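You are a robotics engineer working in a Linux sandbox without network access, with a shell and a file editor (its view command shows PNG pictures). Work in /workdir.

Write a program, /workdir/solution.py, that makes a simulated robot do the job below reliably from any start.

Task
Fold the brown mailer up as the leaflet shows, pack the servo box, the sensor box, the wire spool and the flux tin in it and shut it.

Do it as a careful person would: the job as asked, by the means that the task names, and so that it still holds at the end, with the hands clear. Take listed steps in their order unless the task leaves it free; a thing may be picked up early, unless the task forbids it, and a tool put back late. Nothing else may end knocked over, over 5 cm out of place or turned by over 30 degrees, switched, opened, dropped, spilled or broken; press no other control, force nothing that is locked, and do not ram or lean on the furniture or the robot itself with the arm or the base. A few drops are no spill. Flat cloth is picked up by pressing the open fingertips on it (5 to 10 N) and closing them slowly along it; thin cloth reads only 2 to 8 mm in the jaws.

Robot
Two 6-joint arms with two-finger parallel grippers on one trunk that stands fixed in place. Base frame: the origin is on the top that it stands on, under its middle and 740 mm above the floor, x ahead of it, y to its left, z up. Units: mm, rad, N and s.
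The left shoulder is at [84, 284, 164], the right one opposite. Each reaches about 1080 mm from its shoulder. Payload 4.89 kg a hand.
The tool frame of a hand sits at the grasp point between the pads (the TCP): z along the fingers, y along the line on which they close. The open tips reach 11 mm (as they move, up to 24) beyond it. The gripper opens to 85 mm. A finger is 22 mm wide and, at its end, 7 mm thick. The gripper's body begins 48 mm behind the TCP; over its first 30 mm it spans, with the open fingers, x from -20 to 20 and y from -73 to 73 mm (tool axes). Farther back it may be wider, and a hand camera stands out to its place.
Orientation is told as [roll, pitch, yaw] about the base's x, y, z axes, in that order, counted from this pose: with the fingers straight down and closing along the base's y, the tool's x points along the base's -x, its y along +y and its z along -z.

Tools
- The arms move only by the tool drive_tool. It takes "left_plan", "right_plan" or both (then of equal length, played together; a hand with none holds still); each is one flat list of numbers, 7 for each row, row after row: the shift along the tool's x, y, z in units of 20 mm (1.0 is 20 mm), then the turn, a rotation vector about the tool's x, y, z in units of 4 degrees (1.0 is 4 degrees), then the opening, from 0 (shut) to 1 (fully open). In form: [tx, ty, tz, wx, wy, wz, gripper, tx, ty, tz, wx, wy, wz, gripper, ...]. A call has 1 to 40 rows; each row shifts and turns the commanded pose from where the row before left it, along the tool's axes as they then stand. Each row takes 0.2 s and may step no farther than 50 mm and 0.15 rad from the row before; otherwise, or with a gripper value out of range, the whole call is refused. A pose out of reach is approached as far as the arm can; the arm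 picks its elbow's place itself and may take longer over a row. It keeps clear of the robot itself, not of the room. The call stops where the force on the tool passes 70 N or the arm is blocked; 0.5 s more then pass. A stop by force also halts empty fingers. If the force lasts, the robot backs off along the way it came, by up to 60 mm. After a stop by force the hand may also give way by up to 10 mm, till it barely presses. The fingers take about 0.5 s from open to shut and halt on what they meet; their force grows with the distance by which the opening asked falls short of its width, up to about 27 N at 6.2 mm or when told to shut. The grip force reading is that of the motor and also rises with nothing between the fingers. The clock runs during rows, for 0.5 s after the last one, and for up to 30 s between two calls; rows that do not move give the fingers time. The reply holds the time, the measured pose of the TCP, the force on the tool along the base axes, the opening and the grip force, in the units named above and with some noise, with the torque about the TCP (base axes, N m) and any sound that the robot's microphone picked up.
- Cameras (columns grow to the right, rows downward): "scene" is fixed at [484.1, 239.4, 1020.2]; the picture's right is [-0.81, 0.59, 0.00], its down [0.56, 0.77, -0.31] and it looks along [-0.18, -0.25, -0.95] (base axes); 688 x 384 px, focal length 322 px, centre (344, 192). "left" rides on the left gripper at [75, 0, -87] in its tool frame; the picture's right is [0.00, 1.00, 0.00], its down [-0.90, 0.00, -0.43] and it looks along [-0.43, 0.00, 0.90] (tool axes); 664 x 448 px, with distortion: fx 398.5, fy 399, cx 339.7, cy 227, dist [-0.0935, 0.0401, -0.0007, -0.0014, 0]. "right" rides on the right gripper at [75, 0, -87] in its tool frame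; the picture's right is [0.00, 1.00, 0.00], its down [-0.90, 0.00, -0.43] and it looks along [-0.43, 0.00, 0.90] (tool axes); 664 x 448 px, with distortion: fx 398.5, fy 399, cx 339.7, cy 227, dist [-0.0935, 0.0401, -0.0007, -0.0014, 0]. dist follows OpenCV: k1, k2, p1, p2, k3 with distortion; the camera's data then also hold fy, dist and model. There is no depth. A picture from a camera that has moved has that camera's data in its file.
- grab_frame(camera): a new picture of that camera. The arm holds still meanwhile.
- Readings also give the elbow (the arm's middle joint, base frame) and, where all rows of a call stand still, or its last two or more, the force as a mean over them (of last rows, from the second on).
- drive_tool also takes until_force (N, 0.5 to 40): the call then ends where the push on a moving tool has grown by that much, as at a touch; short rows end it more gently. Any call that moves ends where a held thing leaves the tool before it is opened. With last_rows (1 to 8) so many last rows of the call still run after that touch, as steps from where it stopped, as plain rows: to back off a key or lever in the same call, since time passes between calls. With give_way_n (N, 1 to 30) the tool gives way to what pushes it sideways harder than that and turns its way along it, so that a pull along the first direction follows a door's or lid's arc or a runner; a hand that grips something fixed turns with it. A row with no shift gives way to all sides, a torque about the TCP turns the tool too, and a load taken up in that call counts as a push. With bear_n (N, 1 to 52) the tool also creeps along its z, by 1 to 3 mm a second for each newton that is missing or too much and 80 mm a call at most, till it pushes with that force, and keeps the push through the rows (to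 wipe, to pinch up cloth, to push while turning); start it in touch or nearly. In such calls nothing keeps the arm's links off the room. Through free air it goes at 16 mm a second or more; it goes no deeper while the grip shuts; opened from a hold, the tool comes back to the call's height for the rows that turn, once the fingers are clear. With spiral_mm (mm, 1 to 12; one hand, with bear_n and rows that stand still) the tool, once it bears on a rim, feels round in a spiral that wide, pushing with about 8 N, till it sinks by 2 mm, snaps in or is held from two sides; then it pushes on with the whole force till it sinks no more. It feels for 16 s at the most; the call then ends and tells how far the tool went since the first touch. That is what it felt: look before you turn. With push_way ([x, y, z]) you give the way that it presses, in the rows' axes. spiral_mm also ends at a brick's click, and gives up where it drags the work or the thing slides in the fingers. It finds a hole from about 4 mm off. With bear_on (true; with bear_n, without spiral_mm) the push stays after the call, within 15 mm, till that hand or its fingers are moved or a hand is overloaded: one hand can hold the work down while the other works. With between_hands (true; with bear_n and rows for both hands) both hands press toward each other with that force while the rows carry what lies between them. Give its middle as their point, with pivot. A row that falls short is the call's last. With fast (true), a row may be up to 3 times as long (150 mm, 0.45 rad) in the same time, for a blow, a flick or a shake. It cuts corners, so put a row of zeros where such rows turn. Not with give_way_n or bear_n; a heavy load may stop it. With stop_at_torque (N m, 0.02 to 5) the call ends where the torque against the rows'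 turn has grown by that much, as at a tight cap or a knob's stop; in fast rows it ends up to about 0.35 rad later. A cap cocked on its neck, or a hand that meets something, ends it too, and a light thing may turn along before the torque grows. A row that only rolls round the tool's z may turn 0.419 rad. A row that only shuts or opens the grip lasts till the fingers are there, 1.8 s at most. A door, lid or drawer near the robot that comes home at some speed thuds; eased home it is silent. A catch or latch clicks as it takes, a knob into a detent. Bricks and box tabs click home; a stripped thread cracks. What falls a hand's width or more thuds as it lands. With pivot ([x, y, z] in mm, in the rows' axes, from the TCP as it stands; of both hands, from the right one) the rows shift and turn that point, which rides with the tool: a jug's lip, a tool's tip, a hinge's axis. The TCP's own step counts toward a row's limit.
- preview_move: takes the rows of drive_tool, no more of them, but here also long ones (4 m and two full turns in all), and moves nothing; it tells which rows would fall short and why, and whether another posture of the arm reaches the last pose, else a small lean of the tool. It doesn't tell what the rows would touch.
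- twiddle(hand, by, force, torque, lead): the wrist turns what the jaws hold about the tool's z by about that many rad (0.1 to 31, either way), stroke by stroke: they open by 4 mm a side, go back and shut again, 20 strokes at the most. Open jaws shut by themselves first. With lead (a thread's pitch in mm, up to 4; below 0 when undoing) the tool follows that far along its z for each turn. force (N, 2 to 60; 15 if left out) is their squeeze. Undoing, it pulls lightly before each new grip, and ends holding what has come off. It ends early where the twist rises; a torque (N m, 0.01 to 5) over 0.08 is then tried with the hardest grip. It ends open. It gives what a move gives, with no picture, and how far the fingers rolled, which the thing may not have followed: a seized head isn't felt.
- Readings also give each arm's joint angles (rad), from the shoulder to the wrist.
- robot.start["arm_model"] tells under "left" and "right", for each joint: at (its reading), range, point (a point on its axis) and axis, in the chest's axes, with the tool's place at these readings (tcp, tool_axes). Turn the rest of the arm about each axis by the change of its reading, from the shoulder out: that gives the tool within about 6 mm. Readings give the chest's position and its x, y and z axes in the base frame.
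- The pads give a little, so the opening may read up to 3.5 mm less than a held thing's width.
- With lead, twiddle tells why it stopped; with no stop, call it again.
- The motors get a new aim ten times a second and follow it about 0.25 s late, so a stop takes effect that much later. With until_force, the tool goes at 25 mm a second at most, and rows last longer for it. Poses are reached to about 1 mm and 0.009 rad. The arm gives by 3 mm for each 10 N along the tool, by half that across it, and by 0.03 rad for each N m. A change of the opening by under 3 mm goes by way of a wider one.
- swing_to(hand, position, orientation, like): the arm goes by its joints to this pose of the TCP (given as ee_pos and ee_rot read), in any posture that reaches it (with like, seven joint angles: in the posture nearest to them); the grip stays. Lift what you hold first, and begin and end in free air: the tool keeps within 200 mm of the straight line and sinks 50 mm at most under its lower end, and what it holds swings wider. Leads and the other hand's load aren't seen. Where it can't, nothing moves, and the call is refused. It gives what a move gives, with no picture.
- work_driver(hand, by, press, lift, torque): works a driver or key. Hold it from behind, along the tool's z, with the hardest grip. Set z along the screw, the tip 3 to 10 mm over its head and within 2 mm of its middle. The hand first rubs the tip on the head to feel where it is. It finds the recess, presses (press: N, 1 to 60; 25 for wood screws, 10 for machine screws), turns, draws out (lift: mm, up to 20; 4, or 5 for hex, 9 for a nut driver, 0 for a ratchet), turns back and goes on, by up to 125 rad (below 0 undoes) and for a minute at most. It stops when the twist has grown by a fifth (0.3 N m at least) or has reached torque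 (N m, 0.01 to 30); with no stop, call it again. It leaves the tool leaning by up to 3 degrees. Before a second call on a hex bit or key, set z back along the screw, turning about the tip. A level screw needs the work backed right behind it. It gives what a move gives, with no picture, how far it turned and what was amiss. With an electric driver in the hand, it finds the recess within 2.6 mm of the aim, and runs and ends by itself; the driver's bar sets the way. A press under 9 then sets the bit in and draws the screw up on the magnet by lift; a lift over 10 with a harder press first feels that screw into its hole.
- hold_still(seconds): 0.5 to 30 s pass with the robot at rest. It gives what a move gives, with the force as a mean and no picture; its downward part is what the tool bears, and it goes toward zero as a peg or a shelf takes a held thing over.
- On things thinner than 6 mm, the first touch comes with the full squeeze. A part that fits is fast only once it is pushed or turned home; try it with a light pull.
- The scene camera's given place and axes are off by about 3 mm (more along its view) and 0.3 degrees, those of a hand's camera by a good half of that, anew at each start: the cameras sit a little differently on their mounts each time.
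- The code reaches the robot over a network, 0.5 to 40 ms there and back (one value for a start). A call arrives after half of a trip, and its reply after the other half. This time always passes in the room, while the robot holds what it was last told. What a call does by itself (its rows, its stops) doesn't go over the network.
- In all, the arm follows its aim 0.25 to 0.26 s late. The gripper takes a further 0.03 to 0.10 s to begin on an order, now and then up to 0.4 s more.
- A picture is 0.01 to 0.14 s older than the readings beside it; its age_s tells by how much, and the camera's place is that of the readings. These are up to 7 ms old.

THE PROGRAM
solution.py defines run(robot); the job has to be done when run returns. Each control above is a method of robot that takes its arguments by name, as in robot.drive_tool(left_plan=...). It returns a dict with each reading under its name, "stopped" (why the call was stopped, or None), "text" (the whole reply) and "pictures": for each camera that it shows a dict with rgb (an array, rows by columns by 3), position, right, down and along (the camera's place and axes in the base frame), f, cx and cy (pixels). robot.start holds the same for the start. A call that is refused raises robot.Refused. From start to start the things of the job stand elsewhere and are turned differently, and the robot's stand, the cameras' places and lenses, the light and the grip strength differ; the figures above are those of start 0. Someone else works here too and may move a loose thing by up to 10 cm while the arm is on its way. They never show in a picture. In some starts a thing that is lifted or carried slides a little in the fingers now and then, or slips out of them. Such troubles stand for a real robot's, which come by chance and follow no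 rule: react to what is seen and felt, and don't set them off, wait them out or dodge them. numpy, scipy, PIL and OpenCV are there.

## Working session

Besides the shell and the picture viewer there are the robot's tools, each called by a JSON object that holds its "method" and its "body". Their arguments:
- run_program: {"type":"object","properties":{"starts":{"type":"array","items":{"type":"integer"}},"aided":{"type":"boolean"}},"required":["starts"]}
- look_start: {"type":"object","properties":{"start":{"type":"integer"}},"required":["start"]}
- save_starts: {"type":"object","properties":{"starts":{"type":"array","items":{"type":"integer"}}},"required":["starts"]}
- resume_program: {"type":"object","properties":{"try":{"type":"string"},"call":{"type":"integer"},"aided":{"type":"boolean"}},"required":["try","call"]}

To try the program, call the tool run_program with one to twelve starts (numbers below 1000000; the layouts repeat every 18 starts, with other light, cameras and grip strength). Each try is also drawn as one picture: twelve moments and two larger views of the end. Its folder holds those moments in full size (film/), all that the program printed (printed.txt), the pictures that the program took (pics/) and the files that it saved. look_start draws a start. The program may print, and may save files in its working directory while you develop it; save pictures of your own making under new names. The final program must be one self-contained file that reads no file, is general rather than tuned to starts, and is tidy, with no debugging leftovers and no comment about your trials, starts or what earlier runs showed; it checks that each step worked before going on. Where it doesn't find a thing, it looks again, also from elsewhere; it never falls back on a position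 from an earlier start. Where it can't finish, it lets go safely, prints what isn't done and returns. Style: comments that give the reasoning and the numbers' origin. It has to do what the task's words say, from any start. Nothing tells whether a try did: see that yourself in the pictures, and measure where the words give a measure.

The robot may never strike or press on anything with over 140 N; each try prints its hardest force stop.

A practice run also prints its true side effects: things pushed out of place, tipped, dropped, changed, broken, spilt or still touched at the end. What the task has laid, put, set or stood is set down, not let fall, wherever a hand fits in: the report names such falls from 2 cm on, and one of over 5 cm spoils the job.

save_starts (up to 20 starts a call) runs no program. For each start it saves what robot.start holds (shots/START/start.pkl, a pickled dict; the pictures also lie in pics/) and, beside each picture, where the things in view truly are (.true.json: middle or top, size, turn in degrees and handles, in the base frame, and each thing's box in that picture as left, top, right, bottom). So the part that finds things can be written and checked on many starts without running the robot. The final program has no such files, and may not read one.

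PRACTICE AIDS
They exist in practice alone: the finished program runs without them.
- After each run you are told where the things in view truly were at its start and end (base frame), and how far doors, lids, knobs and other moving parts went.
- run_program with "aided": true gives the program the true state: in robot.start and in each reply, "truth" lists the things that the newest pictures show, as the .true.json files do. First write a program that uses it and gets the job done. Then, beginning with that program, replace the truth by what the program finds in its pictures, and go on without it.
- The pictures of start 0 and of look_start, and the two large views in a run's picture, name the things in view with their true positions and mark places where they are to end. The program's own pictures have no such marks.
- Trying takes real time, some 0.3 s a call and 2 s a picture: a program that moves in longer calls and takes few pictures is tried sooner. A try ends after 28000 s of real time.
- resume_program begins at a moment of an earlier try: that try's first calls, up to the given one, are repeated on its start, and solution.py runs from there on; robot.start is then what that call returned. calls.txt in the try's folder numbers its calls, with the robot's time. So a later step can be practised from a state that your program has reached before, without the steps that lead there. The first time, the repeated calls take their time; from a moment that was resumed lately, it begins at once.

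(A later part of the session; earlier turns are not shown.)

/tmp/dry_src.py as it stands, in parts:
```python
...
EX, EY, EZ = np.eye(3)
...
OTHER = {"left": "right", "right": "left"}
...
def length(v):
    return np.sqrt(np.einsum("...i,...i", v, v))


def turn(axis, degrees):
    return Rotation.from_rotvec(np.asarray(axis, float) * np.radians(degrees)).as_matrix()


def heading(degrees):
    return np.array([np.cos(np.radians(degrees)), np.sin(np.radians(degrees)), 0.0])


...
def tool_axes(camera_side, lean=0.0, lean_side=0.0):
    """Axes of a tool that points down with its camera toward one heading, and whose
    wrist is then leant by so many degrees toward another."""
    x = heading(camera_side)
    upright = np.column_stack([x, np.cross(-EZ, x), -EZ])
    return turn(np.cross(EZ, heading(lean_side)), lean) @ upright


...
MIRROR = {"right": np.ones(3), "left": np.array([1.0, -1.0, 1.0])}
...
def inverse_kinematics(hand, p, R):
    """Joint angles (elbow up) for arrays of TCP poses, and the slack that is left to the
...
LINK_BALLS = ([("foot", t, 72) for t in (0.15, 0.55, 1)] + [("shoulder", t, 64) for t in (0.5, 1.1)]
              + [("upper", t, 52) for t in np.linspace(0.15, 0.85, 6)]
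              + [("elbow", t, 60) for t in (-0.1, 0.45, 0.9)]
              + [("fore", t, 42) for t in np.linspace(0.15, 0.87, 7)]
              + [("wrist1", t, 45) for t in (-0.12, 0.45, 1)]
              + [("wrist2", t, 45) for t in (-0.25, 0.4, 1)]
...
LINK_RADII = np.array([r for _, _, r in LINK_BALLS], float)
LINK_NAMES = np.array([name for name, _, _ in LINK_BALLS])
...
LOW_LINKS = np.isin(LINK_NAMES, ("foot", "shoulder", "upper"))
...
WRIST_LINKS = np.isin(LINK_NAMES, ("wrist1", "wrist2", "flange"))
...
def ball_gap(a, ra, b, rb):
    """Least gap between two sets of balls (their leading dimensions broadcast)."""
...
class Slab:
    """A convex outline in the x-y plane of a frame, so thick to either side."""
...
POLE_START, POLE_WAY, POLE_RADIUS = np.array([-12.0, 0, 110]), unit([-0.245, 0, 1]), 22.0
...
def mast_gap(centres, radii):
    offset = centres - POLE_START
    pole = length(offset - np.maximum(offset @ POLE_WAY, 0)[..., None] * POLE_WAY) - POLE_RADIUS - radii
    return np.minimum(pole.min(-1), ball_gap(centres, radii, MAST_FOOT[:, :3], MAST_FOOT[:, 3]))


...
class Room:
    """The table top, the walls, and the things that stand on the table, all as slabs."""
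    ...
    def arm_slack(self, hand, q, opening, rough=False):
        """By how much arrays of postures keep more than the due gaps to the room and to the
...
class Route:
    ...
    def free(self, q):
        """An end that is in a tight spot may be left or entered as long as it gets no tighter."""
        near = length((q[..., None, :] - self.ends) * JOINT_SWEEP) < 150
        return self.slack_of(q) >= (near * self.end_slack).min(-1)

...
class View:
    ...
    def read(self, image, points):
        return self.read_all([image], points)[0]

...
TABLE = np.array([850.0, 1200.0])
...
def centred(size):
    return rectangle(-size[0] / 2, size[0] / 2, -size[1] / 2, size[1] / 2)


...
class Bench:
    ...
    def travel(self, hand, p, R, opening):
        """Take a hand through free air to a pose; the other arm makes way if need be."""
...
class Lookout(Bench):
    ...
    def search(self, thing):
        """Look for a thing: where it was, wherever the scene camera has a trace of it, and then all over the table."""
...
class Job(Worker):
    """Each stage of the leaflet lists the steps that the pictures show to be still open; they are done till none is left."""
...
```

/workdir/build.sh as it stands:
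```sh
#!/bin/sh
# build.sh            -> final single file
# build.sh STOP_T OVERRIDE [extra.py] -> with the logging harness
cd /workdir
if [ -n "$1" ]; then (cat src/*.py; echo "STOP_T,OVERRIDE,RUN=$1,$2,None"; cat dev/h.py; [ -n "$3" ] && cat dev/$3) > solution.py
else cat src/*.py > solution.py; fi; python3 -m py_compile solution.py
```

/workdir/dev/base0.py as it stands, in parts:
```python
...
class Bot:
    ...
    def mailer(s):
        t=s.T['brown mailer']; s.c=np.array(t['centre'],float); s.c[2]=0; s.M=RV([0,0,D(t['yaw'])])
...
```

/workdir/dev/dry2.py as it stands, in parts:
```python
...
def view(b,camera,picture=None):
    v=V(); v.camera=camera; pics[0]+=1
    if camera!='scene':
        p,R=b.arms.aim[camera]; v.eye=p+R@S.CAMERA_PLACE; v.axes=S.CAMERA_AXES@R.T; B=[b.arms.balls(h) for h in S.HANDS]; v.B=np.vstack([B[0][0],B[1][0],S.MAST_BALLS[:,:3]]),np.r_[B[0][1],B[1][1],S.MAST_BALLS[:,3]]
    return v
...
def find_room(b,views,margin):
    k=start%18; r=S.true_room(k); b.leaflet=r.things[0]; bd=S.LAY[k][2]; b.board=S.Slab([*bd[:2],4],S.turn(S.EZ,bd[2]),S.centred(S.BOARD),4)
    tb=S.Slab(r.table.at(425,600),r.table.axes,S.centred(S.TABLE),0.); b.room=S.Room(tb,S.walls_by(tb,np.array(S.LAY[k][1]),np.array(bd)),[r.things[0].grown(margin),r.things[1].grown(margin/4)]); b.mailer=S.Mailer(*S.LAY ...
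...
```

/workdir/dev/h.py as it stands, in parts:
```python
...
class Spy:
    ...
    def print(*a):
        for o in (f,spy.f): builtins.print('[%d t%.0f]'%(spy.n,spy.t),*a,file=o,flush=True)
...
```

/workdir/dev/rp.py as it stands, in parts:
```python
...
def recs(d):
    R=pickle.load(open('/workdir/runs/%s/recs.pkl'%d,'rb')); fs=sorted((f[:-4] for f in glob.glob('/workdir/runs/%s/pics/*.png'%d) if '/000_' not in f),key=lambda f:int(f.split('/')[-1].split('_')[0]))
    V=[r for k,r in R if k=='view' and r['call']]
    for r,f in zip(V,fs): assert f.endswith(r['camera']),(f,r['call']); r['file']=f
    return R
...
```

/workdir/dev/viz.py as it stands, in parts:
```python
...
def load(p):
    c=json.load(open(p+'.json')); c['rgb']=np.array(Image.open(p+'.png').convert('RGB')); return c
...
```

```bash
cd /workdir; sed -n 1,75p src/30_mailer.py; cd runs; for p in "20 231" "21 234" "28 260" "32 261" "33 279" "36 268" "29 280"; do set -- $p; echo "== $1"; for k in -5 -4 -3 -2 2 3; do grep " #$(($2+k)) " 045_start$1/rows.txt | cut -c1-170; done; done
```

```text
# ---------------------------------------------------------------------------- the mailer
class Slab:
    """A convex outline in the x-y plane of a frame, so thick to either side."""

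    def __init__(self, origin, axes, outline, half):
        self.origin, self.axes, self.half = np.asarray(origin, float), axes, half
        self.outline = np.asarray(outline, float)
        edges = np.roll(self.outline, -1, 0) - self.outline
        normals = unit(edges[:, ::-1] * [1, -1])
        if normals[0] @ (self.outline[0] - self.outline.mean(0)) < 0:
            normals = -normals
        self.normals, self.offsets = normals, _dot(normals, self.outline)
        facing = np.vstack([axes[:, 2], normals @ axes[:, :2].T])
        self.planes = np.column_stack([facing, facing @ self.origin + np.r_[0, self.offsets]])

    def at(self, x, y, z=0.0):
        return self.origin + self.axes @ [x, y, z]

    def corners(self, z=0.0):
        return self.origin + self.outline @ self.axes[:, :2].T + z * self.axes[:, 2]

    def grown(self, by):
        return Slab(self.origin, self.axes, self.outline + by * (self.normals + np.roll(self.normals, 1, 0)), self.half + by)

    def distance(self, points):
        heights = self.planes[:, :3] @ points.reshape(-1, 3).T - self.planes[:, 3:]
        beside, above = heights[1:].max(0), np.abs(heights[0]) - self.half
        outside = np.sqrt(np.maximum(beside, 0) ** 2 + np.maximum(above, 0) ** 2)
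        return (outside + np.minimum(np.maximum(beside, above), 0)).reshape(points.shape[:-1])


def rectangle(x0, x1, y0, y1):
    return [(x0, y0), (x1, y0), (x1, y1), (x0, y1)]


def slab_gap(slabs, centres, radii):
    distance = np.full(centres.shape[:-1], 1e3)
    for slab in slabs:
        distance = np.minimum(distance, slab.distance(centres))
    return (distance - radii).min(-1)


# The blank, as measured in the hand cameras' pictures. Its frame has the origin under the
# middle of the floor panel, x along the long side and y toward the lid.
CARD = 3.0
WALL_Y, SIDE_X, EAR_X, WING_X = 56.4, 93.2, 90.0, 82.0
WALL_HEIGHT = 58.1
LID_Y, TUCK_Y, TUCK_END = 114.4, 224.1, 277.0
TOP_X, INNER_X, INNER_END = 151.3, 158.2, 214.0
DOUBLE_WALL_X = SIDE_X - (INNER_X - TOP_X) / 2
BOX_HEIGHT = WALL_HEIGHT + CARD
SIDES = (1, -1)


def _panels():
    """name: (parent, a point of its crease, the way it points from there, outline)."""
    tuck = [(78, TUCK_Y), (78, 255), (75, 266), (67, 274), (56, TUCK_END)]
    panels = {
        "floor": (None, (0, 0), (0, 1), rectangle(-SIDE_X, SIDE_X, -WALL_Y, WALL_Y)),
        "front": ("floor", (0, -WALL_Y), (0, -1), rectangle(-EAR_X, EAR_X, -WALL_Y - WALL_HEIGHT, -WALL_Y)),
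        "back": ("floor", (0, WALL_Y), (0, 1), rectangle(-EAR_X, EAR_X, WALL_Y, LID_Y)),
        "lid": ("back", (0, LID_Y), (0, 1), rectangle(-83, 83, LID_Y, TUCK_Y)),
        "tuck": ("lid", (0, TUCK_Y), (0, 1), tuck + [(-x, y) for x, y in tuck[::-1]]),
    }
    ear = np.array([(EAR_X, 60), (141.5, 60), (141.5, 97), (117, 111), (EAR_X, 112)])
    wing = np.array([(WING_X, 116), (100, 123), (110, 131), (120, 143), (132, 165), (132, 202), (WING_X, 219)])
    inner = np.array([(INNER_X, -54), (INNER_END, -51), (INNER_END, 51), (INNER_X, 54)])
    for s in SIDES:
        flip = np.array([s, 1])
        panels["front ear", s] = ("front", (s * EAR_X, -86), (s, 0), ear * flip * [1, -1])
        panels["back ear", s] = ("back", (s * EAR_X, 86), (s, 0), ear * flip)
        panels["wing", s] = ("lid", (s * WING_X, 180), (s, 0), wing * flip)
        panels["outer", s] = ("floor", (s * SIDE_X, 0), (s, 0), rectangle(SIDE_X, TOP_X, -58, 58) * flip)
        panels["top", s] = (("outer", s), (s * TOP_X, 0), (s, 0), rectangle(TOP_X, INNER_X, -54, 54) * flip)
== 20
 #226 r t575 [90.  43.1 52.4] F [-0.1  0.3  0.2] w2.8 be+=89 H [-0.2 -0.9 -0.1] [-1.   0.3] -0   
 #227 r t577 [89.3 26.6 45.7] F [ 1.1 -0.7  1.6] w2.8 back=89 H [0.1 0.6 0. ] [-1.9  0.7] -1   
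 #228 r t578 [89.3 26.4 45.6] F [1.1 0.2 5.6] w2.8  H [ 0.3 -0.3  0.3] [-1.9  0.7] -1   
 #229 r t579 [89.3 26.4 45.6] F [-0.6 -0.3  8.6] w2.8  H [ 0.9 -0.2  0.6] [-1.9  0.7] -1   
 #233 l t598 [-91.   -0.9  36.5] F [0.4 0.4 1.4] w56.4 be-=89 o-=90 t-=99 i-=52 H [-0.7 -0.8  8.7] [1.1 1. ] -1   
 #234 l t601 [-90.9  -0.9  35.7] F [1.1 0.1 1.4] w56.4  H [-0.3 -0.5  8.1] [1.1 1. ] -1   
== 21
 #229 l t584 [-89.6  48.6  53.2] F [-0.  -0.1  0.1] w3.4 be-=89 H [0.6 0.2 0.5] [0.7 2.7] 0   
 #230 l t586 [-89.7  32.3  48. ] F [0.  0.1 0.7] w3.4 back=89 be-=88 H [-0.4  0.4  0.3] [1.7 4.7] 1   
 #231 l t588 [-89.5  32.   47. ] F [-2.  -0.1  4.9] w3.4  H [ 0.5  0.7 -0.3] [1.7 4.7] 1   
 #232 l t589 [-89.5  31.8  46.8] F [-0.6  1.6  7.5] w3.4  H [-0.3  0.2 -0.7] [1.7 4.7] 1   
 #236 r t603 [90.3 -1.4 38.6] F [-1.1 -0.3  1.8] w56.0 fe+=90 be+=92 o+=90 t+=99 i+=48 be-=86 H [-1.6  1.4  7.4] [2.4 3.7] 3   
 #237 r t606 [90.4 -1.2 38.8] F [-1.2  0.1  1. ] w56.0  H [-0.8  0.8  7.4] [2.4 3.7] 3   
== 28
 #255 l t674 [91.5 24.4 55.5] F [ 0.1 -0.  -0.2] w23.7  H [-1.  -0.1  0.6] [-0.4 -0.2] -0   
 #256 l t675 [91.5 24.3 55.5] F [ 0.3 -0.1  0.2] w2.8 be+=90 H [ 1.1  0.1 -0.3] [1.7 0.6] -0   
 #257 l t678 [90.6  9.1 42.9] F [0.8 0.4 0.3] w2.8 back=88 be+=88 H [-0.5 -0.9  0.2] [-0.1  1.8] -1   
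 #258 l t679 [90.3  9.  42.7] F [ 1.2 -0.3  9. ] w2.8  H [-0.3  0.5 -0.5] [-0.1  1.8] -1   
 #262 r t692 [-88.7   1.4  36. ] F [1.  0.6 1.4] w56.7 fe-=89 o-=90 t-=99 i-=51 H [-0.3  0.9  9.5] [ 2.3 -0.3] -1   
 #263 r t696 [-88.7   1.3  36.1] F [1.4 0.8 1.2] w56.7  H [-0.5  0.3 10.2] [ 2.3 -0.3] -1   
== 32
 #256 l t650 [88.3 36.5 55.7] F [-0.  0.  0.] w3.1 be+=89 o-=47 H [ 0.   0.6 -0.4] [-2.1  0.6] 0   
 #257 l t652 [88.7 19.1 46. ] F [ 0.1 -0.1 -0.6] w3.1 back=90 be+=87 H [-0.1  0.1  0.3] [-2.9  3.5] -2   
 #258 l t654 [88.5 18.9 45.2] F [ 0.9 -0.8  4.1] w3.1  H [ 0.3 -0.1  0.2] [-2.9  3.5] -2   
 #259 l t655 [88.3 19.1 45.1] F [ 2.  -2.7  8.3] w3.1  H [-0.4  0.2  0. ] [-2.9  3.5] -2   
 #263 r t668 [-92.    0.6  35.4] F [ 1.  -0.6  1.3] w56.6 be+=89 fe-=89 be-=89 o-=89 t-=98 i-=53 H [ 0.7 -1.3  7.8] [-0.5  0.2] -0   
 #264 r t672 [-91.9   0.6  35.5] F [ 1.  -0.3  1.4] w56.6  H [ 0.7 -0.2  7.7] [-0.5  0.2] -0   
== 33
 #274 l t681 [89.5 35.7 51. ] F [-0.1 -0.1  0.1] w2.9 be+=89 H [-0.1  1.2  0.5] [-0.9  1.5] -1   
 #275 l t684 [89.8 20.5 41.9] F [ 0.2  0.5 -0.5] w2.9 back=90 be+=88 H [-0.   0.1  1.5] [-2.   4.5] -2 1  
 #276 l t685 [89.5 20.3 40.4] F [-0.2 -0.1  2.9] w2.9 back=91 H [ 1.1 -0.1  0.5] [-2.   4.5] -2   
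 #277 l t686 [89.4 20.2 40.3] F [ 0.9 -0.6  6.3] w2.9  H [ 0.5  0.1 -0.9] [-2.   4.5] -2   
 #281 r t700 [-93.1  -9.   36.4] F [ 0.  -0.2  0.9] w56.3 fe-=89 be-=89 o-=88 t-=73 i-=82 H [0.2 0.9 7. ] [1.  1.9] -1   
 #282 r t704 [-92.9  -8.9  36.4] F [ 0.8 -0.3  1.1] w56.3  H [-0.1  0.6  6.8] [1.  1.9] -1   
== 36
 #263 r t652 [-89.9  43.4  52.5] F [-0.2 -0.1  0.3] w3.5 be-=89 H [-0.6 -0.1 -0.2] [0.4 1.1] 0   
 #264 r t654 [-90.2  27.3  46.1] F [-0.5 -0.7  0.7] w3.5 back=88 be-=87 H [-0.2 -1.   0. ] [1.9 4.3] 2   
 #265 r t655 [-90.4  27.2  45.3] F [-1.2 -0.3  3.9] w3.5 be-=87 H [ 1.2 -0.2 -0.9] [1.9 4.3] 2   
 #266 r t656 [-90.4  27.1  45.2] F [-1.8  0.2  6.8] w3.5 back=89 H [ 0.6  1.8 -0.5] [1.9 4.3] 2   
 #270 l t670 [ 90.5 -10.7  36.5] F [-1.4  1.3  1. ] w56.9 be+=89 o+=90 t+=99 i+=51 H [-1.5 -0.1  7.1] [-0.7  1.6] 1   
 #271 l t674 [ 91.1 -11.   36.8] F [-1.8  0.9  0.4] w56.9  H [-0.1 -0.2  5.8] [-0.7  1.6] 1   
== 29
 #275 r t689 [88.6 39.7 56.2] F [ 0.   0.2 -0. ] w2.7  H [0.1 0.2 0.8] [-2.3  1.7] -1   
 #276 r t692 [88.5 21.9 47.6] F [0.5 0.1 2.2] w2.7 back=89 be+=86 H [-0.4 -0.4 -0.2] [-4.6  4.5] -3   
 #277 r t693 [88.4 21.9 47.5] F [ 0.3 -0.5  5.3] w2.7  H [ 0.  -0.1 -0.5] [-4.6  4.5] -3   
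 #278 r t694 [88.3 22.1 47.5] F [ 0.8 -3.5  8.8] w2.7  H [-0.4  0.1 -0.4] [-4.6  4.5] -3   
 #282 l t708 [-90.7  -1.   36.2] F [ 1.5 -0.1  1. ] w56.6 fe-=89 be-=89 o-=90 t-=99 i-=49 H [ 0.4 -1.   7.6] [-1.3  1.5] -2   
 #283 l t711 [-90.7  -0.9  36.3] F [ 1.1 -0.1  1.5] w56.6  H [ 0.4 -0.8  7.8] [-1.3  1.5] -2   
```

```bash
cd /workdir; cat dev/rp.py | head -40; cat > /tmp/f.py <<'E'
exec(open('/workdir/dev/rp.py').read())
def show(d,call):
    V=[r for k,r in recs(d) if k=='view' and r['call']<=call][-1]
    n=len(V['radii'])//2; B=V['balls'].astype(float); r=V['radii'].astype(float); ng=n-len(LINK_RADII)
    nm=lambda i:'grip%d'%i if i<ng else LINK_NAMES[i-ng]
    print(d,V['call'],V['camera'],V['pose'][0],np.degrees(inverse_kinematics(V['camera'],*V['pose'])[0]))
    for h,(a,b) in (('left',(0,n)),('right',(n,2*n))):
        g=[mast_gap(B[i:i+1],r[i:i+1]) for i in range(a,b)]; k=int(np.argmin(g)); print('  ',h,'mast',nm(k),B[a+k],round(float(g[k])))
    G=length(B[:n,None]-B[None,n:])-r[:n,None]-r[None,n:]; i,j=np.unravel_index(G.argmin(),G.shape); print('   hands',nm(i),nm(j),round(G.min()))
for d,c in (('045_start37',248),('045_start33',260),('045_start26',58),('045_start26',106),('045_start26',118)): show(d,c)
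E
python3 /tmp/f.py; cd runs; grep " #25[6-9] \| #26[0-2] " 045_start33/rows.txt | cut -c1-150;  grep " #10[1-9] " 045_start26/rows.txt | cut -c1-150
```

```text
import os; os.environ['OMP_NUM_THREADS']=os.environ['OPENBLAS_NUM_THREADS']='1'
import glob,pickle,json,sys,time
for _f in sorted(glob.glob('/workdir/src/*.py')): exec(compile(open(_f).read(),_f,'exec'))
np.set_printoptions(precision=1,suppress=True,linewidth=220)
SHORT={k:(k if isinstance(k,str) else ''.join(w[0] for w in k[0].split())+'+-'[k[1]<0]) for k in PANELS}
@functools.lru_cache(20)
def recs(d):
    R=pickle.load(open('/workdir/runs/%s/recs.pkl'%d,'rb')); fs=sorted((f[:-4] for f in glob.glob('/workdir/runs/%s/pics/*.png'%d) if '/000_' not in f),key=lambda f:int(f.split('/')[-1].split('_')[0]))
    V=[r for k,r in R if k=='view' and r['call']]
    for r,f in zip(V,fs): assert f.endswith(r['camera']),(f,r['call']); r['file']=f
    return R
def pic(d,r):
    f=r.get('file','/workdir/runs/%s/pics/000_%s'%(d,r['camera']))
    p=json.load(open(f+'.json')); p['rgb']=cv2.imread(f+'.png')[...,::-1]; return p
def view(d,r,mask=True):
    p=pic(d,r); v=View(p,r['balls'].astype(float),r['radii'].astype(float),r['camera']).corrected(r['mount']); rgb=np.ascontiguousarray(p['rgb'])
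    if 'dist' in p: rgb=cv2.undistort(rgb,np.array([[v.focal[0],0,v.centre[0]],[0,v.focal[1],v.centre[1]],[0,0,1]]),np.array(p['dist'],float))
    v.rgb=rgb; v.rec=r
    if mask and r['leaflet'] is not None: v=v.without(r['leaflet']).without(r['board'])
    return v
def overlay(v,states,cols=((0,255,0),(255,0,0),(0,0,255)),mode='rgb',text=''):
    im=v.rgb.copy() if mode=='rgb' else np.dstack([(255*v.brown).astype(np.uint8)]*3)
    im=(im*(0.55+0.45*v.free[...,None])).astype(np.uint8)
    for s,c in zip(states,cols):
        if s is None: continue
        for sl in mailer_of(s).slabs().values():
            cs=sl.corners()
            if ((cs-v.eye)@v.axes[2]).min()>1: cv2.polylines(im,[np.round(16*v.project(cs).clip(-3000,3000)).astype(np.int32)],True,c,1,cv2.LINE_AA,4)
    cv2.putText(im,text,(5,18),0,0.6,(255,255,0),2)
    return cv2.resize(im,(664,448))
def sheet(ims,name,cols=3,scale=0.75):
    ims=[cv2.resize(i,None,fx=scale,fy=scale,interpolation=cv2.INTER_AREA) for i in ims]
    ims+= [ims[0]*0]*(-len(ims)%cols)
    cv2.imwrite(name,np.vstack([np.hstack(ims[i:i+cols]) for i in range(0,len(ims),cols)])[...,::-1])
def judges(d): return [r for k,r in recs(d) if k=='judge']
def judge_at(d,call): return [j for j in judges(d) if j['views'][-1]['call']<=call][-1]
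045_start37 248 left [-201.2   25.5  152.9] [ 107.1    1.7  118.1  120.    90.1 -136.8]
   left mast wrist1 [-35.7  80.7 394.7] 25
   right mast grip18 [-208.3 -110.2  425.6] 124
   hands flange grip18 80
045_start33 256 right [-235.8   18.2  303.2] [113.7  -5.9 111.1 128.2  99.3 111.4]
   left mast flange [-140.8  120.8  299.6] 79
   right mast wrist1 [ -66.9 -110.1  484.8] 49
   hands flange grip5 78
045_start26 46 right [ -95.1 -372.9   90.4] [138.8 -31.3 149.4 100.  106.1  49.3]
   left mast fore [ 42.9 -33.4 352. ] 52
   right mast wrist1 [ -28.9 -331.5  342.2] 267
   hands flange wrist1 34
045_start26 103 left [-138.1  -71.5  102.6] [ 99.4  15.  138.2 192.8  94.5   5.3]
   left mast grip19 [-75.4 -25.9 161.2] 20
   right mast grip31 [-149.1 -108.   387.3] 82
   hands grip29 grip2 99
045_start26 117 left [-136.4  -73.5  100.3] [ 99.1  15.3 138.1 192.8  94.2   5.1]
   left mast grip19 [-73.3 -28.  158.5] 20
   right mast grip31 [-117.  -126.3  388.6] 86
   hands grip29 grip2 102
 #257 r t657 [-235.2   83.8  457.5] F [-0.4 -0.5 -0.7] w0.0  H [ 0.9 -0.5  0.8] [1.  0.9] -0   
 #258 l t660 [-64.4 -19.3  52.9] F [ 1.6 -0.7 -0.1] w2.9 o-=46 H [-0.4  0.3  0. ] [-121.8   23.4] 15   
 #259 l t661 [-64.4 -19.4  51.7] F [-0.5 -1.3 -0.7] w2.9  H [-1.   0.9  0.2] [-122.    24.4] 15   
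 #260 l t663 [ 45.5 -56.5  51.7] F [-0.  -0.3 -0.2] w26.2 front=86 H [ 0.8  0.7 -0.1] [1.2 0.7] -0   
 #261 l t664 [ 45.5 -56.5  51.7] F [-0.3 -0.2  0. ] w26.2  H [-0.1 -0.6 -0.3] [1.2 0.7] -0   
 #262 l t664 [ 45.5 -56.5  51.7] F [ 0.4  0.4 -0.1] w26.2  H [ 0.5 -0.1  0.1] [1.2 0.7] -0   
 #102 l t228 [-28.4 100.2 102.6] F [ 0.6 -0.4  0.3] w54.1  H [ 0.5 -0.2  0.1] [ 0.  -0.2] 0   
 #104 l t230 [-27.6  40.9  33.2] F [ 0.7 -0.3 -0.7] w54.1  H [ 0.3 -0.1 -0.1] [0.4 0.1] 0   
 #105 l t231 [-27.7  41.   25.4] F [ 0.3 -0.2  0.8] w54.1  H [ 0.3 -0.1  0. ] [0.4 0.1] 0   
 #106 l t232 [-27.8  41.   25.1] F [-0.1  0.3  7.2] w54.9  H [0.2 0.8 0. ] [0.4 0.1] 0   
 #107 l t235 [-28.1  40.3  24.8] F [ 0.5  3.5 16.7] w56.0  H [ 0.5 -0.4  0.2] [0.4 0.1] 0   
 #108 l t236 [-28.1  40.2  24.8] F [ 0.5  4.2 17.2] w56.0  H [ 0.2  0.9 -0.4] [0.4 0.1] 0   
 #109 l t238 [-28.1  40.2  24.8] F [ 0.3  4.  17.2] w55.7  H [-0.1 -0.4  0.8] [0.4 0.1] 0   
```

```bash
cd /workdir
cat > dev/x20.py <<'E'
def RUN(robot):
    job=Job(robot); arms=job.arms
    views=[job.view(c,p) for c,p in robot.start['pictures'].items()]; job.find_room(views,10)
    rng=np.random.default_rng(int(abs(job.mailer.place[2]))); data=[]; free=Room(job.room.table,[],[])
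    hand='left' if abs(job.mailer.place[2])>20 else 'right'; m=MIRROR[hand]; o=OTHER[hand]
    job.travel(o,np.array([-150,-700,450.])*MIRROR[o] if o=='left' else np.array([350,-450,450.]),tool_axes(0),40.)
    for p0,cam in (((-230,-110,170),180),((-130,-200,170),270),((150,-130,250),0),((130,-240,180),90),((-260,-20,170),90),((-200,-280,170),180)):
      for extra in (0,90,180,270):
        p0_=np.array(p0,float)*m; op=float(rng.choice([0,30,56]))
        try: job.travel(hand,p0_,tool_axes(cam+extra),op)
        except Trouble as e: print('skip',p0,extra,e); continue
        p,R=arms.aim[hand]; n=0
        for _ in range(1500):
            t=p+rng.normal(size=3)*[70,70,0]; t[2]=rng.uniform(30,150)
            Q=turn(heading(rng.uniform(0,360)),rng.uniform(0,40))@turn(EZ,rng.normal()*35)@R
            tw=Rotation.from_matrix(R.T@Q).as_rotvec(); ts=np.arange(1,41)/40
            P=p+ts[:,None]*(t-p); RR=R@Rotation.from_rotvec(ts[:,None]*tw).as_matrix()
            q,reach=inverse_kinematics(hand,P,RR)
            if reach.min()<0 or np.abs(np.diff(q,axis=0)).max()>1: continue
            sl,balls,radii=free.arm_slack(hand,q,op)
            if (balls[...,2]-radii)[:,:len(radii)-len(LINK_RADII)].min()<3 or sl[-1]>-22 or sl[-1]<-60: continue
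            rows=[]
            for (a,A),(b,B) in zip([(p,R)]+list(zip(P,RR)),zip(P,RR)): rows+=[*(A.T@(b-a)/20),*(Rotation.from_matrix(A.T@B).as_rotvec(degrees=True)/4),op/85]
            try: l=robot.r.preview_move(**{hand+'_plan':[float(x) for x in rows]})
            except robot.Refused as e: print('refused',e); continue
            data.append(dict(hand=hand,q=q,op=op,text=l['text'],other=arms.balls(o))); n+=1
            if n>=22: break
        print(p0,extra,n,data and data[-1]['text'][:300]); pickle.dump(data,open('probe.pkl','wb'))
E
./build.sh 4000 0 x20.py
```

```text
(no output)
```

{"method": "run_program", "body": {"starts": [26,37]}}

```text
start 26: the program ran to its end; ended at 0 s after 0 calls; force stops 0; side effects: none; picture: runs/046_start26/film.png
truly, at the start (base frame, mm): brown mailer middle [13.0, -237.0, 2.0], turned 5.0 degrees; servo box middle [397.0, -625.0, 17.0], turned 28.0 degrees; brown mailer inside top [13.0, -233.0, 3.0], turned 5.0 degrees; sensor box middle [433.0, -483.0, 17.0], turned 18.0 degrees; wire spool middle [479.0, -589.0, 17.0], turned 24.0 degrees; flux tin middle [351.0, -520.0, 17.0], turned 44.0 degrees; mailer leaflet middle [367.0, 27.0, 133.0], turned -37.0 degrees; brown mailer right inner wall middle [199.0, -222.0, 2.0], turned to 0.0 degrees (shut 90.0, open 0.0); brown mailer right lid wing middle [102.0, -59.0, 2.0], turned to 0.0 degrees (shut 90.0, open 0.0); brown mailer right back ear middle [121.0, -144.0, 2.0], turned to 0.0 degrees (shut 90.0, open 0.0); brown mailer right wall top middle [167.0, -224.0, 2.0], turned to 0.0 degrees (shut 90.0, open 0.0); brown mailer right outer wall middle [135.0, -227.0, 2.0], turned to -0.0 degrees (shut 90.0, open 0.0); packing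 board middle [414.0, -552.0, 4.0], turned 24.0 degrees
truly, at the end (base frame, mm): brown mailer middle [13.0, -237.0, 2.0], turned 5.0 degrees; servo box middle [397.0, -625.0, 17.0], turned 28.0 degrees; brown mailer inside top [13.0, -233.0, 3.0], turned 5.0 degrees; sensor box middle [433.0, -483.0, 17.0], turned 18.0 degrees; wire spool middle [479.0, -589.0, 17.0], turned 24.0 degrees; flux tin middle [351.0, -520.0, 17.0], turned 44.0 degrees; mailer leaflet middle [367.0, 27.0, 133.0], turned -37.0 degrees; brown mailer right inner wall middle [199.0, -222.0, 2.0], turned to 0.0 degrees (shut 90.0, open 0.0); brown mailer right lid wing middle [102.0, -59.0, 2.0], turned to 0.0 degrees (shut 90.0, open 0.0); brown mailer right back ear middle [121.0, -144.0, 2.0], turned to 0.0 degrees (shut 90.0, open 0.0); brown mailer right wall top middle [167.0, -224.0, 2.0], turned to 0.0 degrees (shut 90.0, open 0.0); brown mailer right outer wall middle [135.0, -227.0, 2.0], turned to -0.0 degrees (shut 90.0, open 0.0); packing board middle [414.0, -552.0, 4.0], turned 24.0 degrees
truly, parts that move: brown mailer right inner wall turns from 90 (shut) to 0 (open) degrees: 0 at the start, 0 to 0 on the way, 0 at the end; brown mailer right lid wing turns from 90 (shut) to 0 (open) degrees: 0 at the start, 0 to 0 on the way, 0 at the end; brown mailer right back ear turns from 90 (shut) to 0 (open) degrees: 0 at the start, 0 to 0 on the way, 0 at the end; brown mailer right wall top turns from 90 (shut) to 0 (open) degrees: 0 at the start, 0 to 0 on the way, 0 at the end; brown mailer right outer wall turns from 90 (shut) to 0 (open) degrees: -0 at the start, -0 to -0 on the way, -0 at the end

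start 37: the program ran to its end; ended at 96 s after 279 calls; force stops 0; side effects: none; picture: runs/046_start37/film.png
truly, at the start (base frame, mm): brown mailer middle [32.0, -217.0, 2.0], turned -38.0 degrees; servo box middle [443.0, -481.0, 17.0], turned 131.0 degrees; brown mailer inside top [34.0, -214.0, 3.0], turned -38.0 degrees; sensor box middle [297.0, -478.0, 17.0], turned 121.0 degrees; wire spool middle [389.0, -409.0, 17.0], turned 127.0 degrees; flux tin middle [351.0, -550.0, 17.0], turned 147.0 degrees; mailer leaflet middle [367.0, 54.0, 133.0], turned -42.0 degrees; brown mailer right lid wing middle [218.0, -147.0, 2.0], turned to 0.0 degrees (shut 90.0, open 0.0); brown mailer tuck flap middle [186.0, -21.0, 2.0], turned to -0.0 degrees (shut 90.0, open 0.0); brown mailer lid middle [136.0, -84.0, 2.0], turned to -0.0 degrees (shut 90.0, open 0.0); brown mailer right back ear middle [174.0, -222.0, 2.0], turned to 0.0 degrees (shut 90.0, open 0.0); packing board middle [368.0, -481.0, 4.0], turned 127.0 degrees
truly, at the end (base frame, mm): brown mailer middle [32.0, -217.0, 2.0], turned -38.0 degrees; servo box middle [443.0, -481.0, 17.0], turned 131.0 degrees; brown mailer inside top [34.0, -214.0, 3.0], turned -38.0 degrees; sensor box middle [297.0, -478.0, 17.0], turned 121.0 degrees; wire spool middle [389.0, -409.0, 17.0], turned 127.0 degrees; flux tin middle [351.0, -550.0, 17.0], turned 147.0 degrees; mailer leaflet middle [367.0, 54.0, 133.0], turned -42.0 degrees; brown mailer tuck flap middle [186.0, -21.0, 2.0], turned to -0.0 degrees (shut 90.0, open 0.0); brown mailer left lid wing middle [56.0, -19.0, 2.0], turned to 0.0 degrees (shut 90.0, open 0.0); brown mailer lid middle [136.0, -84.0, 2.0], turned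 to -0.0 degrees (shut 90.0, open 0.0); brown mailer left back ear middle [-7.0, -80.0, 2.0], turned to 0.0 degrees (shut 90.0, open 0.0); brown mailer back wall middle [84.0, -150.0, 2.0], turned to -0.0 degrees (shut 90.0, open 0.0); brown mailer right lid wing middle [218.0, -147.0, 2.0], turned to 0.0 degrees (shut 90.0, open 0.0); packing board middle [368.0, -481.0, 4.0], turned 127.0 degrees
truly, parts that move: brown mailer right lid wing turns from 90 (shut) to 0 (open) degrees: 0 at the start, 0 to 0 on the way, 0 at the end; brown mailer tuck flap turns from 90 (shut) to 0 (open) degrees: -0 at the start, -0 to -0 on the way, -0 at the end; brown mailer lid turns from 90 (shut) to 0 (open) degrees: -0 at the start, -0 to -0 on the way, -0 at the end; brown mailer right back ear turns from 90 (shut) to 0 (open) degrees: 0 at the start, 0 to 0 on the way, 0 at the end; brown mailer left inner wall turns from 90 (shut) to 0 (open) degrees: 0 at the start, 0 to 0 on the way, 0 at the end; brown mailer left wall top turns from 90 (shut) to 0 (open) degrees: 0 at the start, 0 to 0 on the way, 0 at the end; brown mailer left back ear turns from 90 (shut) to 0 (open) degrees: 0 at the start, 0 to 0 on the way, 0 at the end; brown mailer left outer wall turns from 90 (shut) to 0 (open) degrees: -0 at the start, -0 to -0 on the way, -0 at the end
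```

```bash
cd /workdir; cut -c1-330 runs/046_start37/log.txt | tail -22; tail -3 runs/046_start26/log.txt; python3 - <<'E'
import pickle,re,collections
D=pickle.load(open('/workdir/runs/046_start37/probe.pkl','rb'))
c=collections.Counter(re.sub(r'-?\d+\.?\d*','N',d['text'])[:260] for d in D)
for k,v in c.most_common(12): print(v,k)
E
```

```text
[6 t40] (-230, -110, 170) 270 22 left hand would fall short: row 27, 28, 29, 31, 32, 33, 34, 35, 36, 37, 38, 39, 40 (row 27: the arm would meet the robot's body; short by 4.0 mm and 0.0 rad; no clear posture reaches the last pose from here; it does with the tool turned by [-0.262, -0.035, -0.017] rad about the base axes)
[6 t40] skip (-130, -200, 170) 0 the left arm has no free way
[6 t40] skip (-130, -200, 170) 90 the left arm has no free way
[6 t40] skip (-130, -200, 170) 180 the left arm has no free way
[6 t40] skip (-130, -200, 170) 270 the left arm has no free way
[7 t46] (150, -130, 250) 0 22 every row is in reach
[8 t52] (150, -130, 250) 90 22 left hand would fall short: row 35, 36, 37, 38, 39, 40 (row 35: the arm would meet the robot's body; short by 7.0 mm and 0.017 rad; no clear posture reaches the last pose from here)
[9 t58] (150, -130, 250) 180 22 left hand would fall short: row 39, 40 (row 39: the arm would meet the robot's body; short by 5.0 mm and 0.0 rad; no clear posture reaches the last pose from here; it does with the tool turned by [0.192, 0.175, 0.0] rad about the base axes)
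[10 t64] (150, -130, 250) 270 22 left hand would fall short: row 36, 37, 38, 39, 40 (row 36: the arm would meet the robot's body; short by 6.0 mm and 0.035 rad; no clear posture reaches the last pose from here)
[11 t73] (130, -240, 180) 0 22 left hand would fall short: row 15, 17, 20, 22, 23, 27, 28, 31, 33, 37 (row 15: the arm would meet the robot's body; short by 3.0 mm and 0.0 rad; no clear posture reaches the last pose from here; it does with the tool turned by [0.262, 0.035, 0.0] rad about the base axes)
[12 t78] (130, -240, 180) 90 22 left hand would fall short: row 25, 28, 30, 33, 35, 38 (row 25: the arm would meet the robot's body; short by 3.0 mm and 0.017 rad; no clear posture reaches the last pose from here; it does with the tool turned by [0.227, 0.105, 0.087] rad about the base axes)
[13 t83] (130, -240, 180) 180 22 left hand would fall short: row 9, 10, 11, 12, 13, 14, 15, 17, 18, 19, 20, 21, 22, 23, 24, 25, 26, 27, 28, 29, 30, 31, 32, 33, 34, 35, 36, 37, 38, 39, 40 (row 9: the arm would meet the robot's body; short by 4.0 mm and 0.017 rad; no clear posture reaches the last pose from here)
[15 t94] (130, -240, 180) 270 22 every row is in reach
[15 t94] skip (-260, -20, 170) 0 the left arm has no free way
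[15 t94] skip (-260, -20, 170) 90 the left arm has no free way
[15 t94] skip (-260, -20, 170) 180 the left arm has no free way
[15 t94] skip (-260, -20, 170) 270 the left arm has no free way
[15 t94] skip (-200, -280, 170) 0 the left arm has no free way
[15 t94] skip (-200, -280, 170) 90 the left arm has no free way
[15 t94] skip (-200, -280, 170) 180 the left arm has no free way
[15 t94] skip (-200, -280, 170) 270 the left arm has no free way
[15 t94] END cpu 23 real 281 8304 2
<run_path>.Trouble: the left arm has no free way

[0 t0] END cpu 7 real 6 8308 2
70 every row is in reach
17 left hand would fall short: row N, N, N, N (row N: the arm would meet the robot's body; short by N mm and N rad; no clear posture reaches the last pose from here; it does with the tool turned by [N, N, N] rad about the base axes)
14 left hand would fall short: row N, N, N (row N: the arm would meet the robot's body; short by N mm and N rad; no clear posture reaches the last pose from here; it does with the tool turned by [N, N, N] rad about the base axes)
13 left hand would fall short: row N, N, N, N, N (row N: the arm would meet the robot's body; short by N mm and N rad; no clear posture reaches the last pose from here; it does with the tool turned by [N, N, N] rad about the base axes)
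10 left hand would fall short: row N, N, N, N, N, N (row N: the arm would meet the robot's body; short by N mm and N rad; no clear posture reaches the last pose from here; it does with the tool turned by [N, N, N] rad about the base axes)
8 left hand would fall short: row N, N (row N: the arm would meet the robot's body; short by N mm and N rad; no clear posture reaches the last pose from here; it does with the tool turned by [N, N, N] rad about the base axes)
7 left hand would fall short: row N, N, N, N, N, N, N, N, N, N, N, N, N, N, N, N, N, N, N, N, N, N, N (row N: the arm would meet the robot's body; short by N mm and N rad; no clear posture reaches the last pose from here; it does with the tool turned by [N, N, N
7 left hand would fall short: row N, N, N, N, N, N, N, N, N (row N: the arm would meet the robot's body; short by N mm and N rad; no clear posture reaches the last pose from here; it does with the tool turned by [N, N, N] rad about the base axes)
7 left hand would fall short: row N, N, N, N, N, N, N (row N: the arm would meet the robot's body; short by N mm and N rad; no clear posture reaches the last pose from here; it does with the tool turned by [N, N, N] rad about the base axes)
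7 left hand would fall short: row N, N, N, N, N, N, N, N, N, N, N, N, N, N, N (row N: the arm would meet the robot's body; short by N mm and N rad; no clear posture reaches the last pose from here; it does with the tool turned by [N, N, N] rad about the base axe
7 left hand would fall short: row N (row N: the arm would meet the robot's body; short by N mm and N rad; no clear posture reaches the last pose from here; it does with the tool turned by [N, N, N] rad about the base axes)
7 left hand would fall short: row N, N, N, N, N, N, N, N, N, N, N, N (row N: the arm would meet the robot's body; short by N mm and N rad; no clear posture reaches the last pose from here; it does with the tool turned by [N, N, N] rad about the base axes)
```

```bash
cd /workdir; cat > /tmp/g.py <<'E'
exec(open('/workdir/dev/rp.py').read())
D=pickle.load(open('/workdir/runs/046_start37/probe.pkl','rb')); free=Room(Slab([0,0,0],np.eye(3),centred(TABLE),0),[],[])
rows=[]
for d in D:
    m=re.search(r'\(row (\d+): (.*?);',d['text'])
    if not m: continue
    k=int(m[1])-1; q=d['q'][max(k-1,0)]
    sl,B,r=free.arm_slack('left',q,d['op']); ng=len(r)-len(LINK_RADII); nm=lambda i:'grip%d'%i if i<ng else str(LINK_NAMES[i-ng])
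    g=np.array([mast_gap(B[i:i+1],r[i:i+1]) for i in range(len(r))]); i=g.argmin()
    none=np.zeros(ng,bool); low,far=np.flatnonzero(np.r_[none,LOW_LINKS]),np.flatnonzero(np.r_[~none,WRIST_LINKS])
    G=length(B[far,None]-B[None,low])-r[far,None]-r[None,low]; a,b=np.unravel_index(G.argmin(),G.shape)
    og=ball_gap(B,r,*d['other'])
    kind='mast' if g[i]<G.min() else 'self'
    rows.append((kind,nm(i) if kind=='mast' else nm(far[a])+'/'+nm(low[b]),round(float(min(g[i],G.min()))),B[i].round() if kind=='mast' else '',m[2],k,round(float(og))))
by=collections.defaultdict(list)
for x in rows: by[x[0],x[1]].append(x)
for k,v in sorted(by.items()):
    gs=sorted(x[2] for x in v); top=max(v,key=lambda x:x[2]); print(k,len(v),gs[0],gs[len(gs)//2],gs[-1],top[3],top[5],top[6],set(x[4] for x in v))
E
python3 /tmp/g.py
```

```text
('mast', 'flange') 28 -17 0 21 [-165.    7.  369.] 29 187 {"the arm would meet the robot's body"}
('mast', 'grip0') 1 6 6 6 [32. 45. 52.] 35 266 {"the arm would meet the robot's body"}
('mast', 'grip1') 1 5 5 5 [35. 40. 56.] 34 241 {"the arm would meet the robot's body"}
('mast', 'grip12') 2 -11 0 0 [ 34.  41. 111.] 38 258 {"the arm would meet the robot's body"}
('mast', 'grip13') 3 -25 -4 4 [ 54.  13. 133.] 31 53 {"the arm would meet the robot's body"}
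('mast', 'grip14') 1 -16 -16 -16 [ 49.  17. 101.] 36 250 {"the arm would meet the robot's body"}
('mast', 'grip16') 1 3 3 3 [ 29.  45. 114.] 34 160 {"the arm would meet the robot's body"}
('mast', 'grip17') 1 -14 -14 -14 [ 32.  29. 105.] 36 169 {"the arm would meet the robot's body"}
('mast', 'grip18') 3 -9 -1 4 [  4.  10. 207.] 28 161 {"the arm would meet the robot's body"}
('mast', 'grip19') 6 -37 -3 7 [  6.  23. 186.] 33 93 {"the arm would meet the robot's body"}
('mast', 'grip22') 1 -9 -9 -9 [-72.  33.  88.] 36 232 {"the arm would meet the robot's body"}
('mast', 'grip23') 1 -9 -9 -9 [ 33.  24. 118.] 36 113 {"the arm would meet the robot's body"}
('mast', 'grip29') 4 -4 1 4 [-29.  43. 262.] 28 163 {"the arm would meet the robot's body"}
('mast', 'grip30') 1 5 5 5 [ -5.  39. 202.] 35 152 {"the arm would meet the robot's body"}
('mast', 'grip31') 19 -17 -2 13 [-78.  42. 211.] 28 184 {"the arm would meet the robot's body"}
('mast', 'grip4') 1 0 0 0 [44. 34. 93.] 38 177 {"the arm would meet the robot's body"}
('mast', 'grip5') 1 -25 -25 -25 [38.  3. 91.] 38 128 {"the arm would meet the robot's body"}
('mast', 'grip6') 2 -18 1 1 [-70.  37. 106.] 31 183 {"the arm would meet the robot's body"}
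('mast', 'grip7') 1 -14 -14 -14 [48. 11. 96.] 39 180 {"the arm would meet the robot's body"}
('mast', 'wrist1') 41 -8 9 28 [-19.  77. 372.] 26 200 {"the arm would meet the robot's body"}
('mast', 'wrist2') 4 -10 1 4 [  6.  39. 281.] 37 138 {"the arm would meet the robot's body"}
('self', 'grip13/shoulder') 2 16 26 26  33 392 {"the arm would meet the robot's body"}
('self', 'grip14/shoulder') 7 10 17 23  4 375 {"the arm would meet the robot's body"}
('self', 'grip16/shoulder') 12 10 22 28  13 354 {"the arm would meet the robot's body"}
('self', 'grip17/shoulder') 1 17 17 17  31 356 {"the arm would meet the robot's body"}
('self', 'grip18/shoulder') 8 -4 12 21  28 390 {"the arm would meet the robot's body"}
('self', 'grip19/shoulder') 14 4 17 21  7 365 {"the arm would meet the robot's body"}
('self', 'grip29/shoulder') 2 15 17 17  17 396 {"the arm would meet the robot's body"}
('self', 'grip31/shoulder') 24 -2 8 24  19 338 {"the arm would meet the robot's body"}
('self', 'grip4/foot') 1 26 26 26  28 338 {"the arm would meet the robot's body"}
```

```bash
cd /workdir; cat > /tmp/g2.py <<'E'
exec(open('/tmp/g.py').read().split('rows=[]')[0])
out=[]
for d in D:
    m=re.search(r'\(row (\d+): (.*?);',d['text'])
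    if not m: continue
    k=int(m[1])-1; q=d['q'][max(k-1,0)]
    sl,B,r=free.arm_slack('left',q,d['op']); ng=len(r)-len(LINK_RADII); nm=lambda i:'grip%d'%i if i<ng else str(LINK_NAMES[i-ng])+str(LINK_BALLS[i-ng][1])
    g=np.array([mast_gap(B[i:i+1],r[i:i+1]) for i in range(len(r))]); i=g.argmin()
    if g[i]<35 and (i>=ng or i==31):
        o=B[i]-POLE_START; rad=o-(o@POLE_WAY)*POLE_WAY
        out.append((nm(i),round(float(B[i,2])),round(float(np.degrees(np.arctan2(rad[1],rad[0])))),round(float(g[i])),np.degrees(q[[0,3,4]]).round()))
for n,v in itertools.groupby(sorted(out,key=lambda x:x[:2]),key=lambda x:x[0]): print(n,' '.join('z%d/a%d:%d'%x[1:4] for x in v))
E
python3 /tmp/g2.py; python3 - <<'E'
import pickle
s=pickle.load(open('/workdir/shots/1/start.pkl','rb')); print([k for k in s if 'truth' not in k]); print(s['text'][-600:]); 
import json; p=s['pictures']['scene']; print(p['position'])
E
```

```text
flange-0.15 z276/a127:-1 z281/a171:-6 z282/a23:0 z285/a145:-6 z297/a18:1 z301/a65:1 z323/a37:2 z328/a46:1 z331/a152:-16 z334/a30:5 z336/a36:7 z338/a-10:6 z345/a177:20 z346/a47:4 z348/a63:-3 z349/a12:0 z353/a-146:-17 z365/a164:-14 z367/a23:0 z369/a175:21 z375/a33:3 z378/a137:-7 z391/a137:-12 z395/a-179:11 z401/a51:-2 z405/a97:-8 z413/a147:-6 z413/a135:-11
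grip31 z98/a62:-14 z130/a18:-17 z145/a68:0 z154/a29:0 z160/a48:-4 z170/a49:1 z170/a24:-8 z173/a0:-4 z175/a65:-5 z180/a37:3 z198/a143:-8 z201/a16:-3 z202/a-1:0 z211/a132:13 z213/a-2:-2 z225/a1:-2 z228/a-179:10 z236/a14:0 z259/a24:0
wrist1-0.12 z316/a75:18 z323/a99:3 z330/a87:9 z343/a60:27 z347/a72:19 z347/a81:8 z349/a75:16 z360/a80:12 z361/a60:27 z367/a71:18 z370/a103:-1 z371/a89:7 z371/a68:22 z372/a71:21 z372/a80:13 z372/a55:28 z373/a91:7 z374/a84:10 z375/a113:-5 z375/a94:6 z376/a100:2 z377/a130:-8 z380/a110:-1 z381/a83:10 z381/a99:2 z381/a70:20 z385/a107:-1 z386/a97:6 z387/a108:-3 z390/a69:-4 z391/a89:6 z391/a94:7 z394/a86:13 z397/a90:8 z397/a65:15 z406/a86:11
wrist10.45 z350/a94:19 z362/a97:27 z368/a89:19 z375/a96:9
wrist11 z366/a13:-2
wrist20.4 z281/a35:4 z364/a23:1 z389/a148:-7
wrist21 z272/a106:-10
['stopped', 'text', 'time', 'left_ee_pos', 'left_ee_rot', 'left_force', 'left_torque', 'left_gripper_width', 'left_grip_force', 'left_joint angles', 'left_elbow', 'right_ee_pos', 'right_ee_rot', 'right_force', 'right_torque', 'right_gripper_width', 'right_grip_force', 'right_joint angles', 'right_elbow', 'chest position', 'chest axes', 'pictures', 'arm_model']
0.0, 0.0]
left_force: [-0.3, 0.0, -0.2]
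left_torque: [0.03, 0.02, 0.0]
left_gripper_width: 85.3
left_grip_force: 0.1
left_joint angles: [0.656, 0.319, 0.0, 1.396, 1.716, 1.571, 0.656]
left_elbow: [160.1, 333.5, 569.8]
right_ee_pos: [205.2, -782.8, 270.6]
right_ee_rot: [0.0, 0.0, 0.0]
right_force: [-0.2, 0.6, 0.8]
right_torque: [0.0, 0.0, -0.01]
right_gripper_width: 85.2
right_grip_force: 0.0
right_joint angles: [-1.539, -0.288, 0.0, 2.009, 1.723, 1.571, -1.539]
right_elbow: [63.0, -299.6, 572.4]
chest position: [-0.1, -0.1, 164.0]
chest axes: [[1.0, 0.0, 0.0], [0.0, 1.0, 0.0], [0.0, 0.0, 1.0]]
[  51.1 -404.8 1126.2]
```

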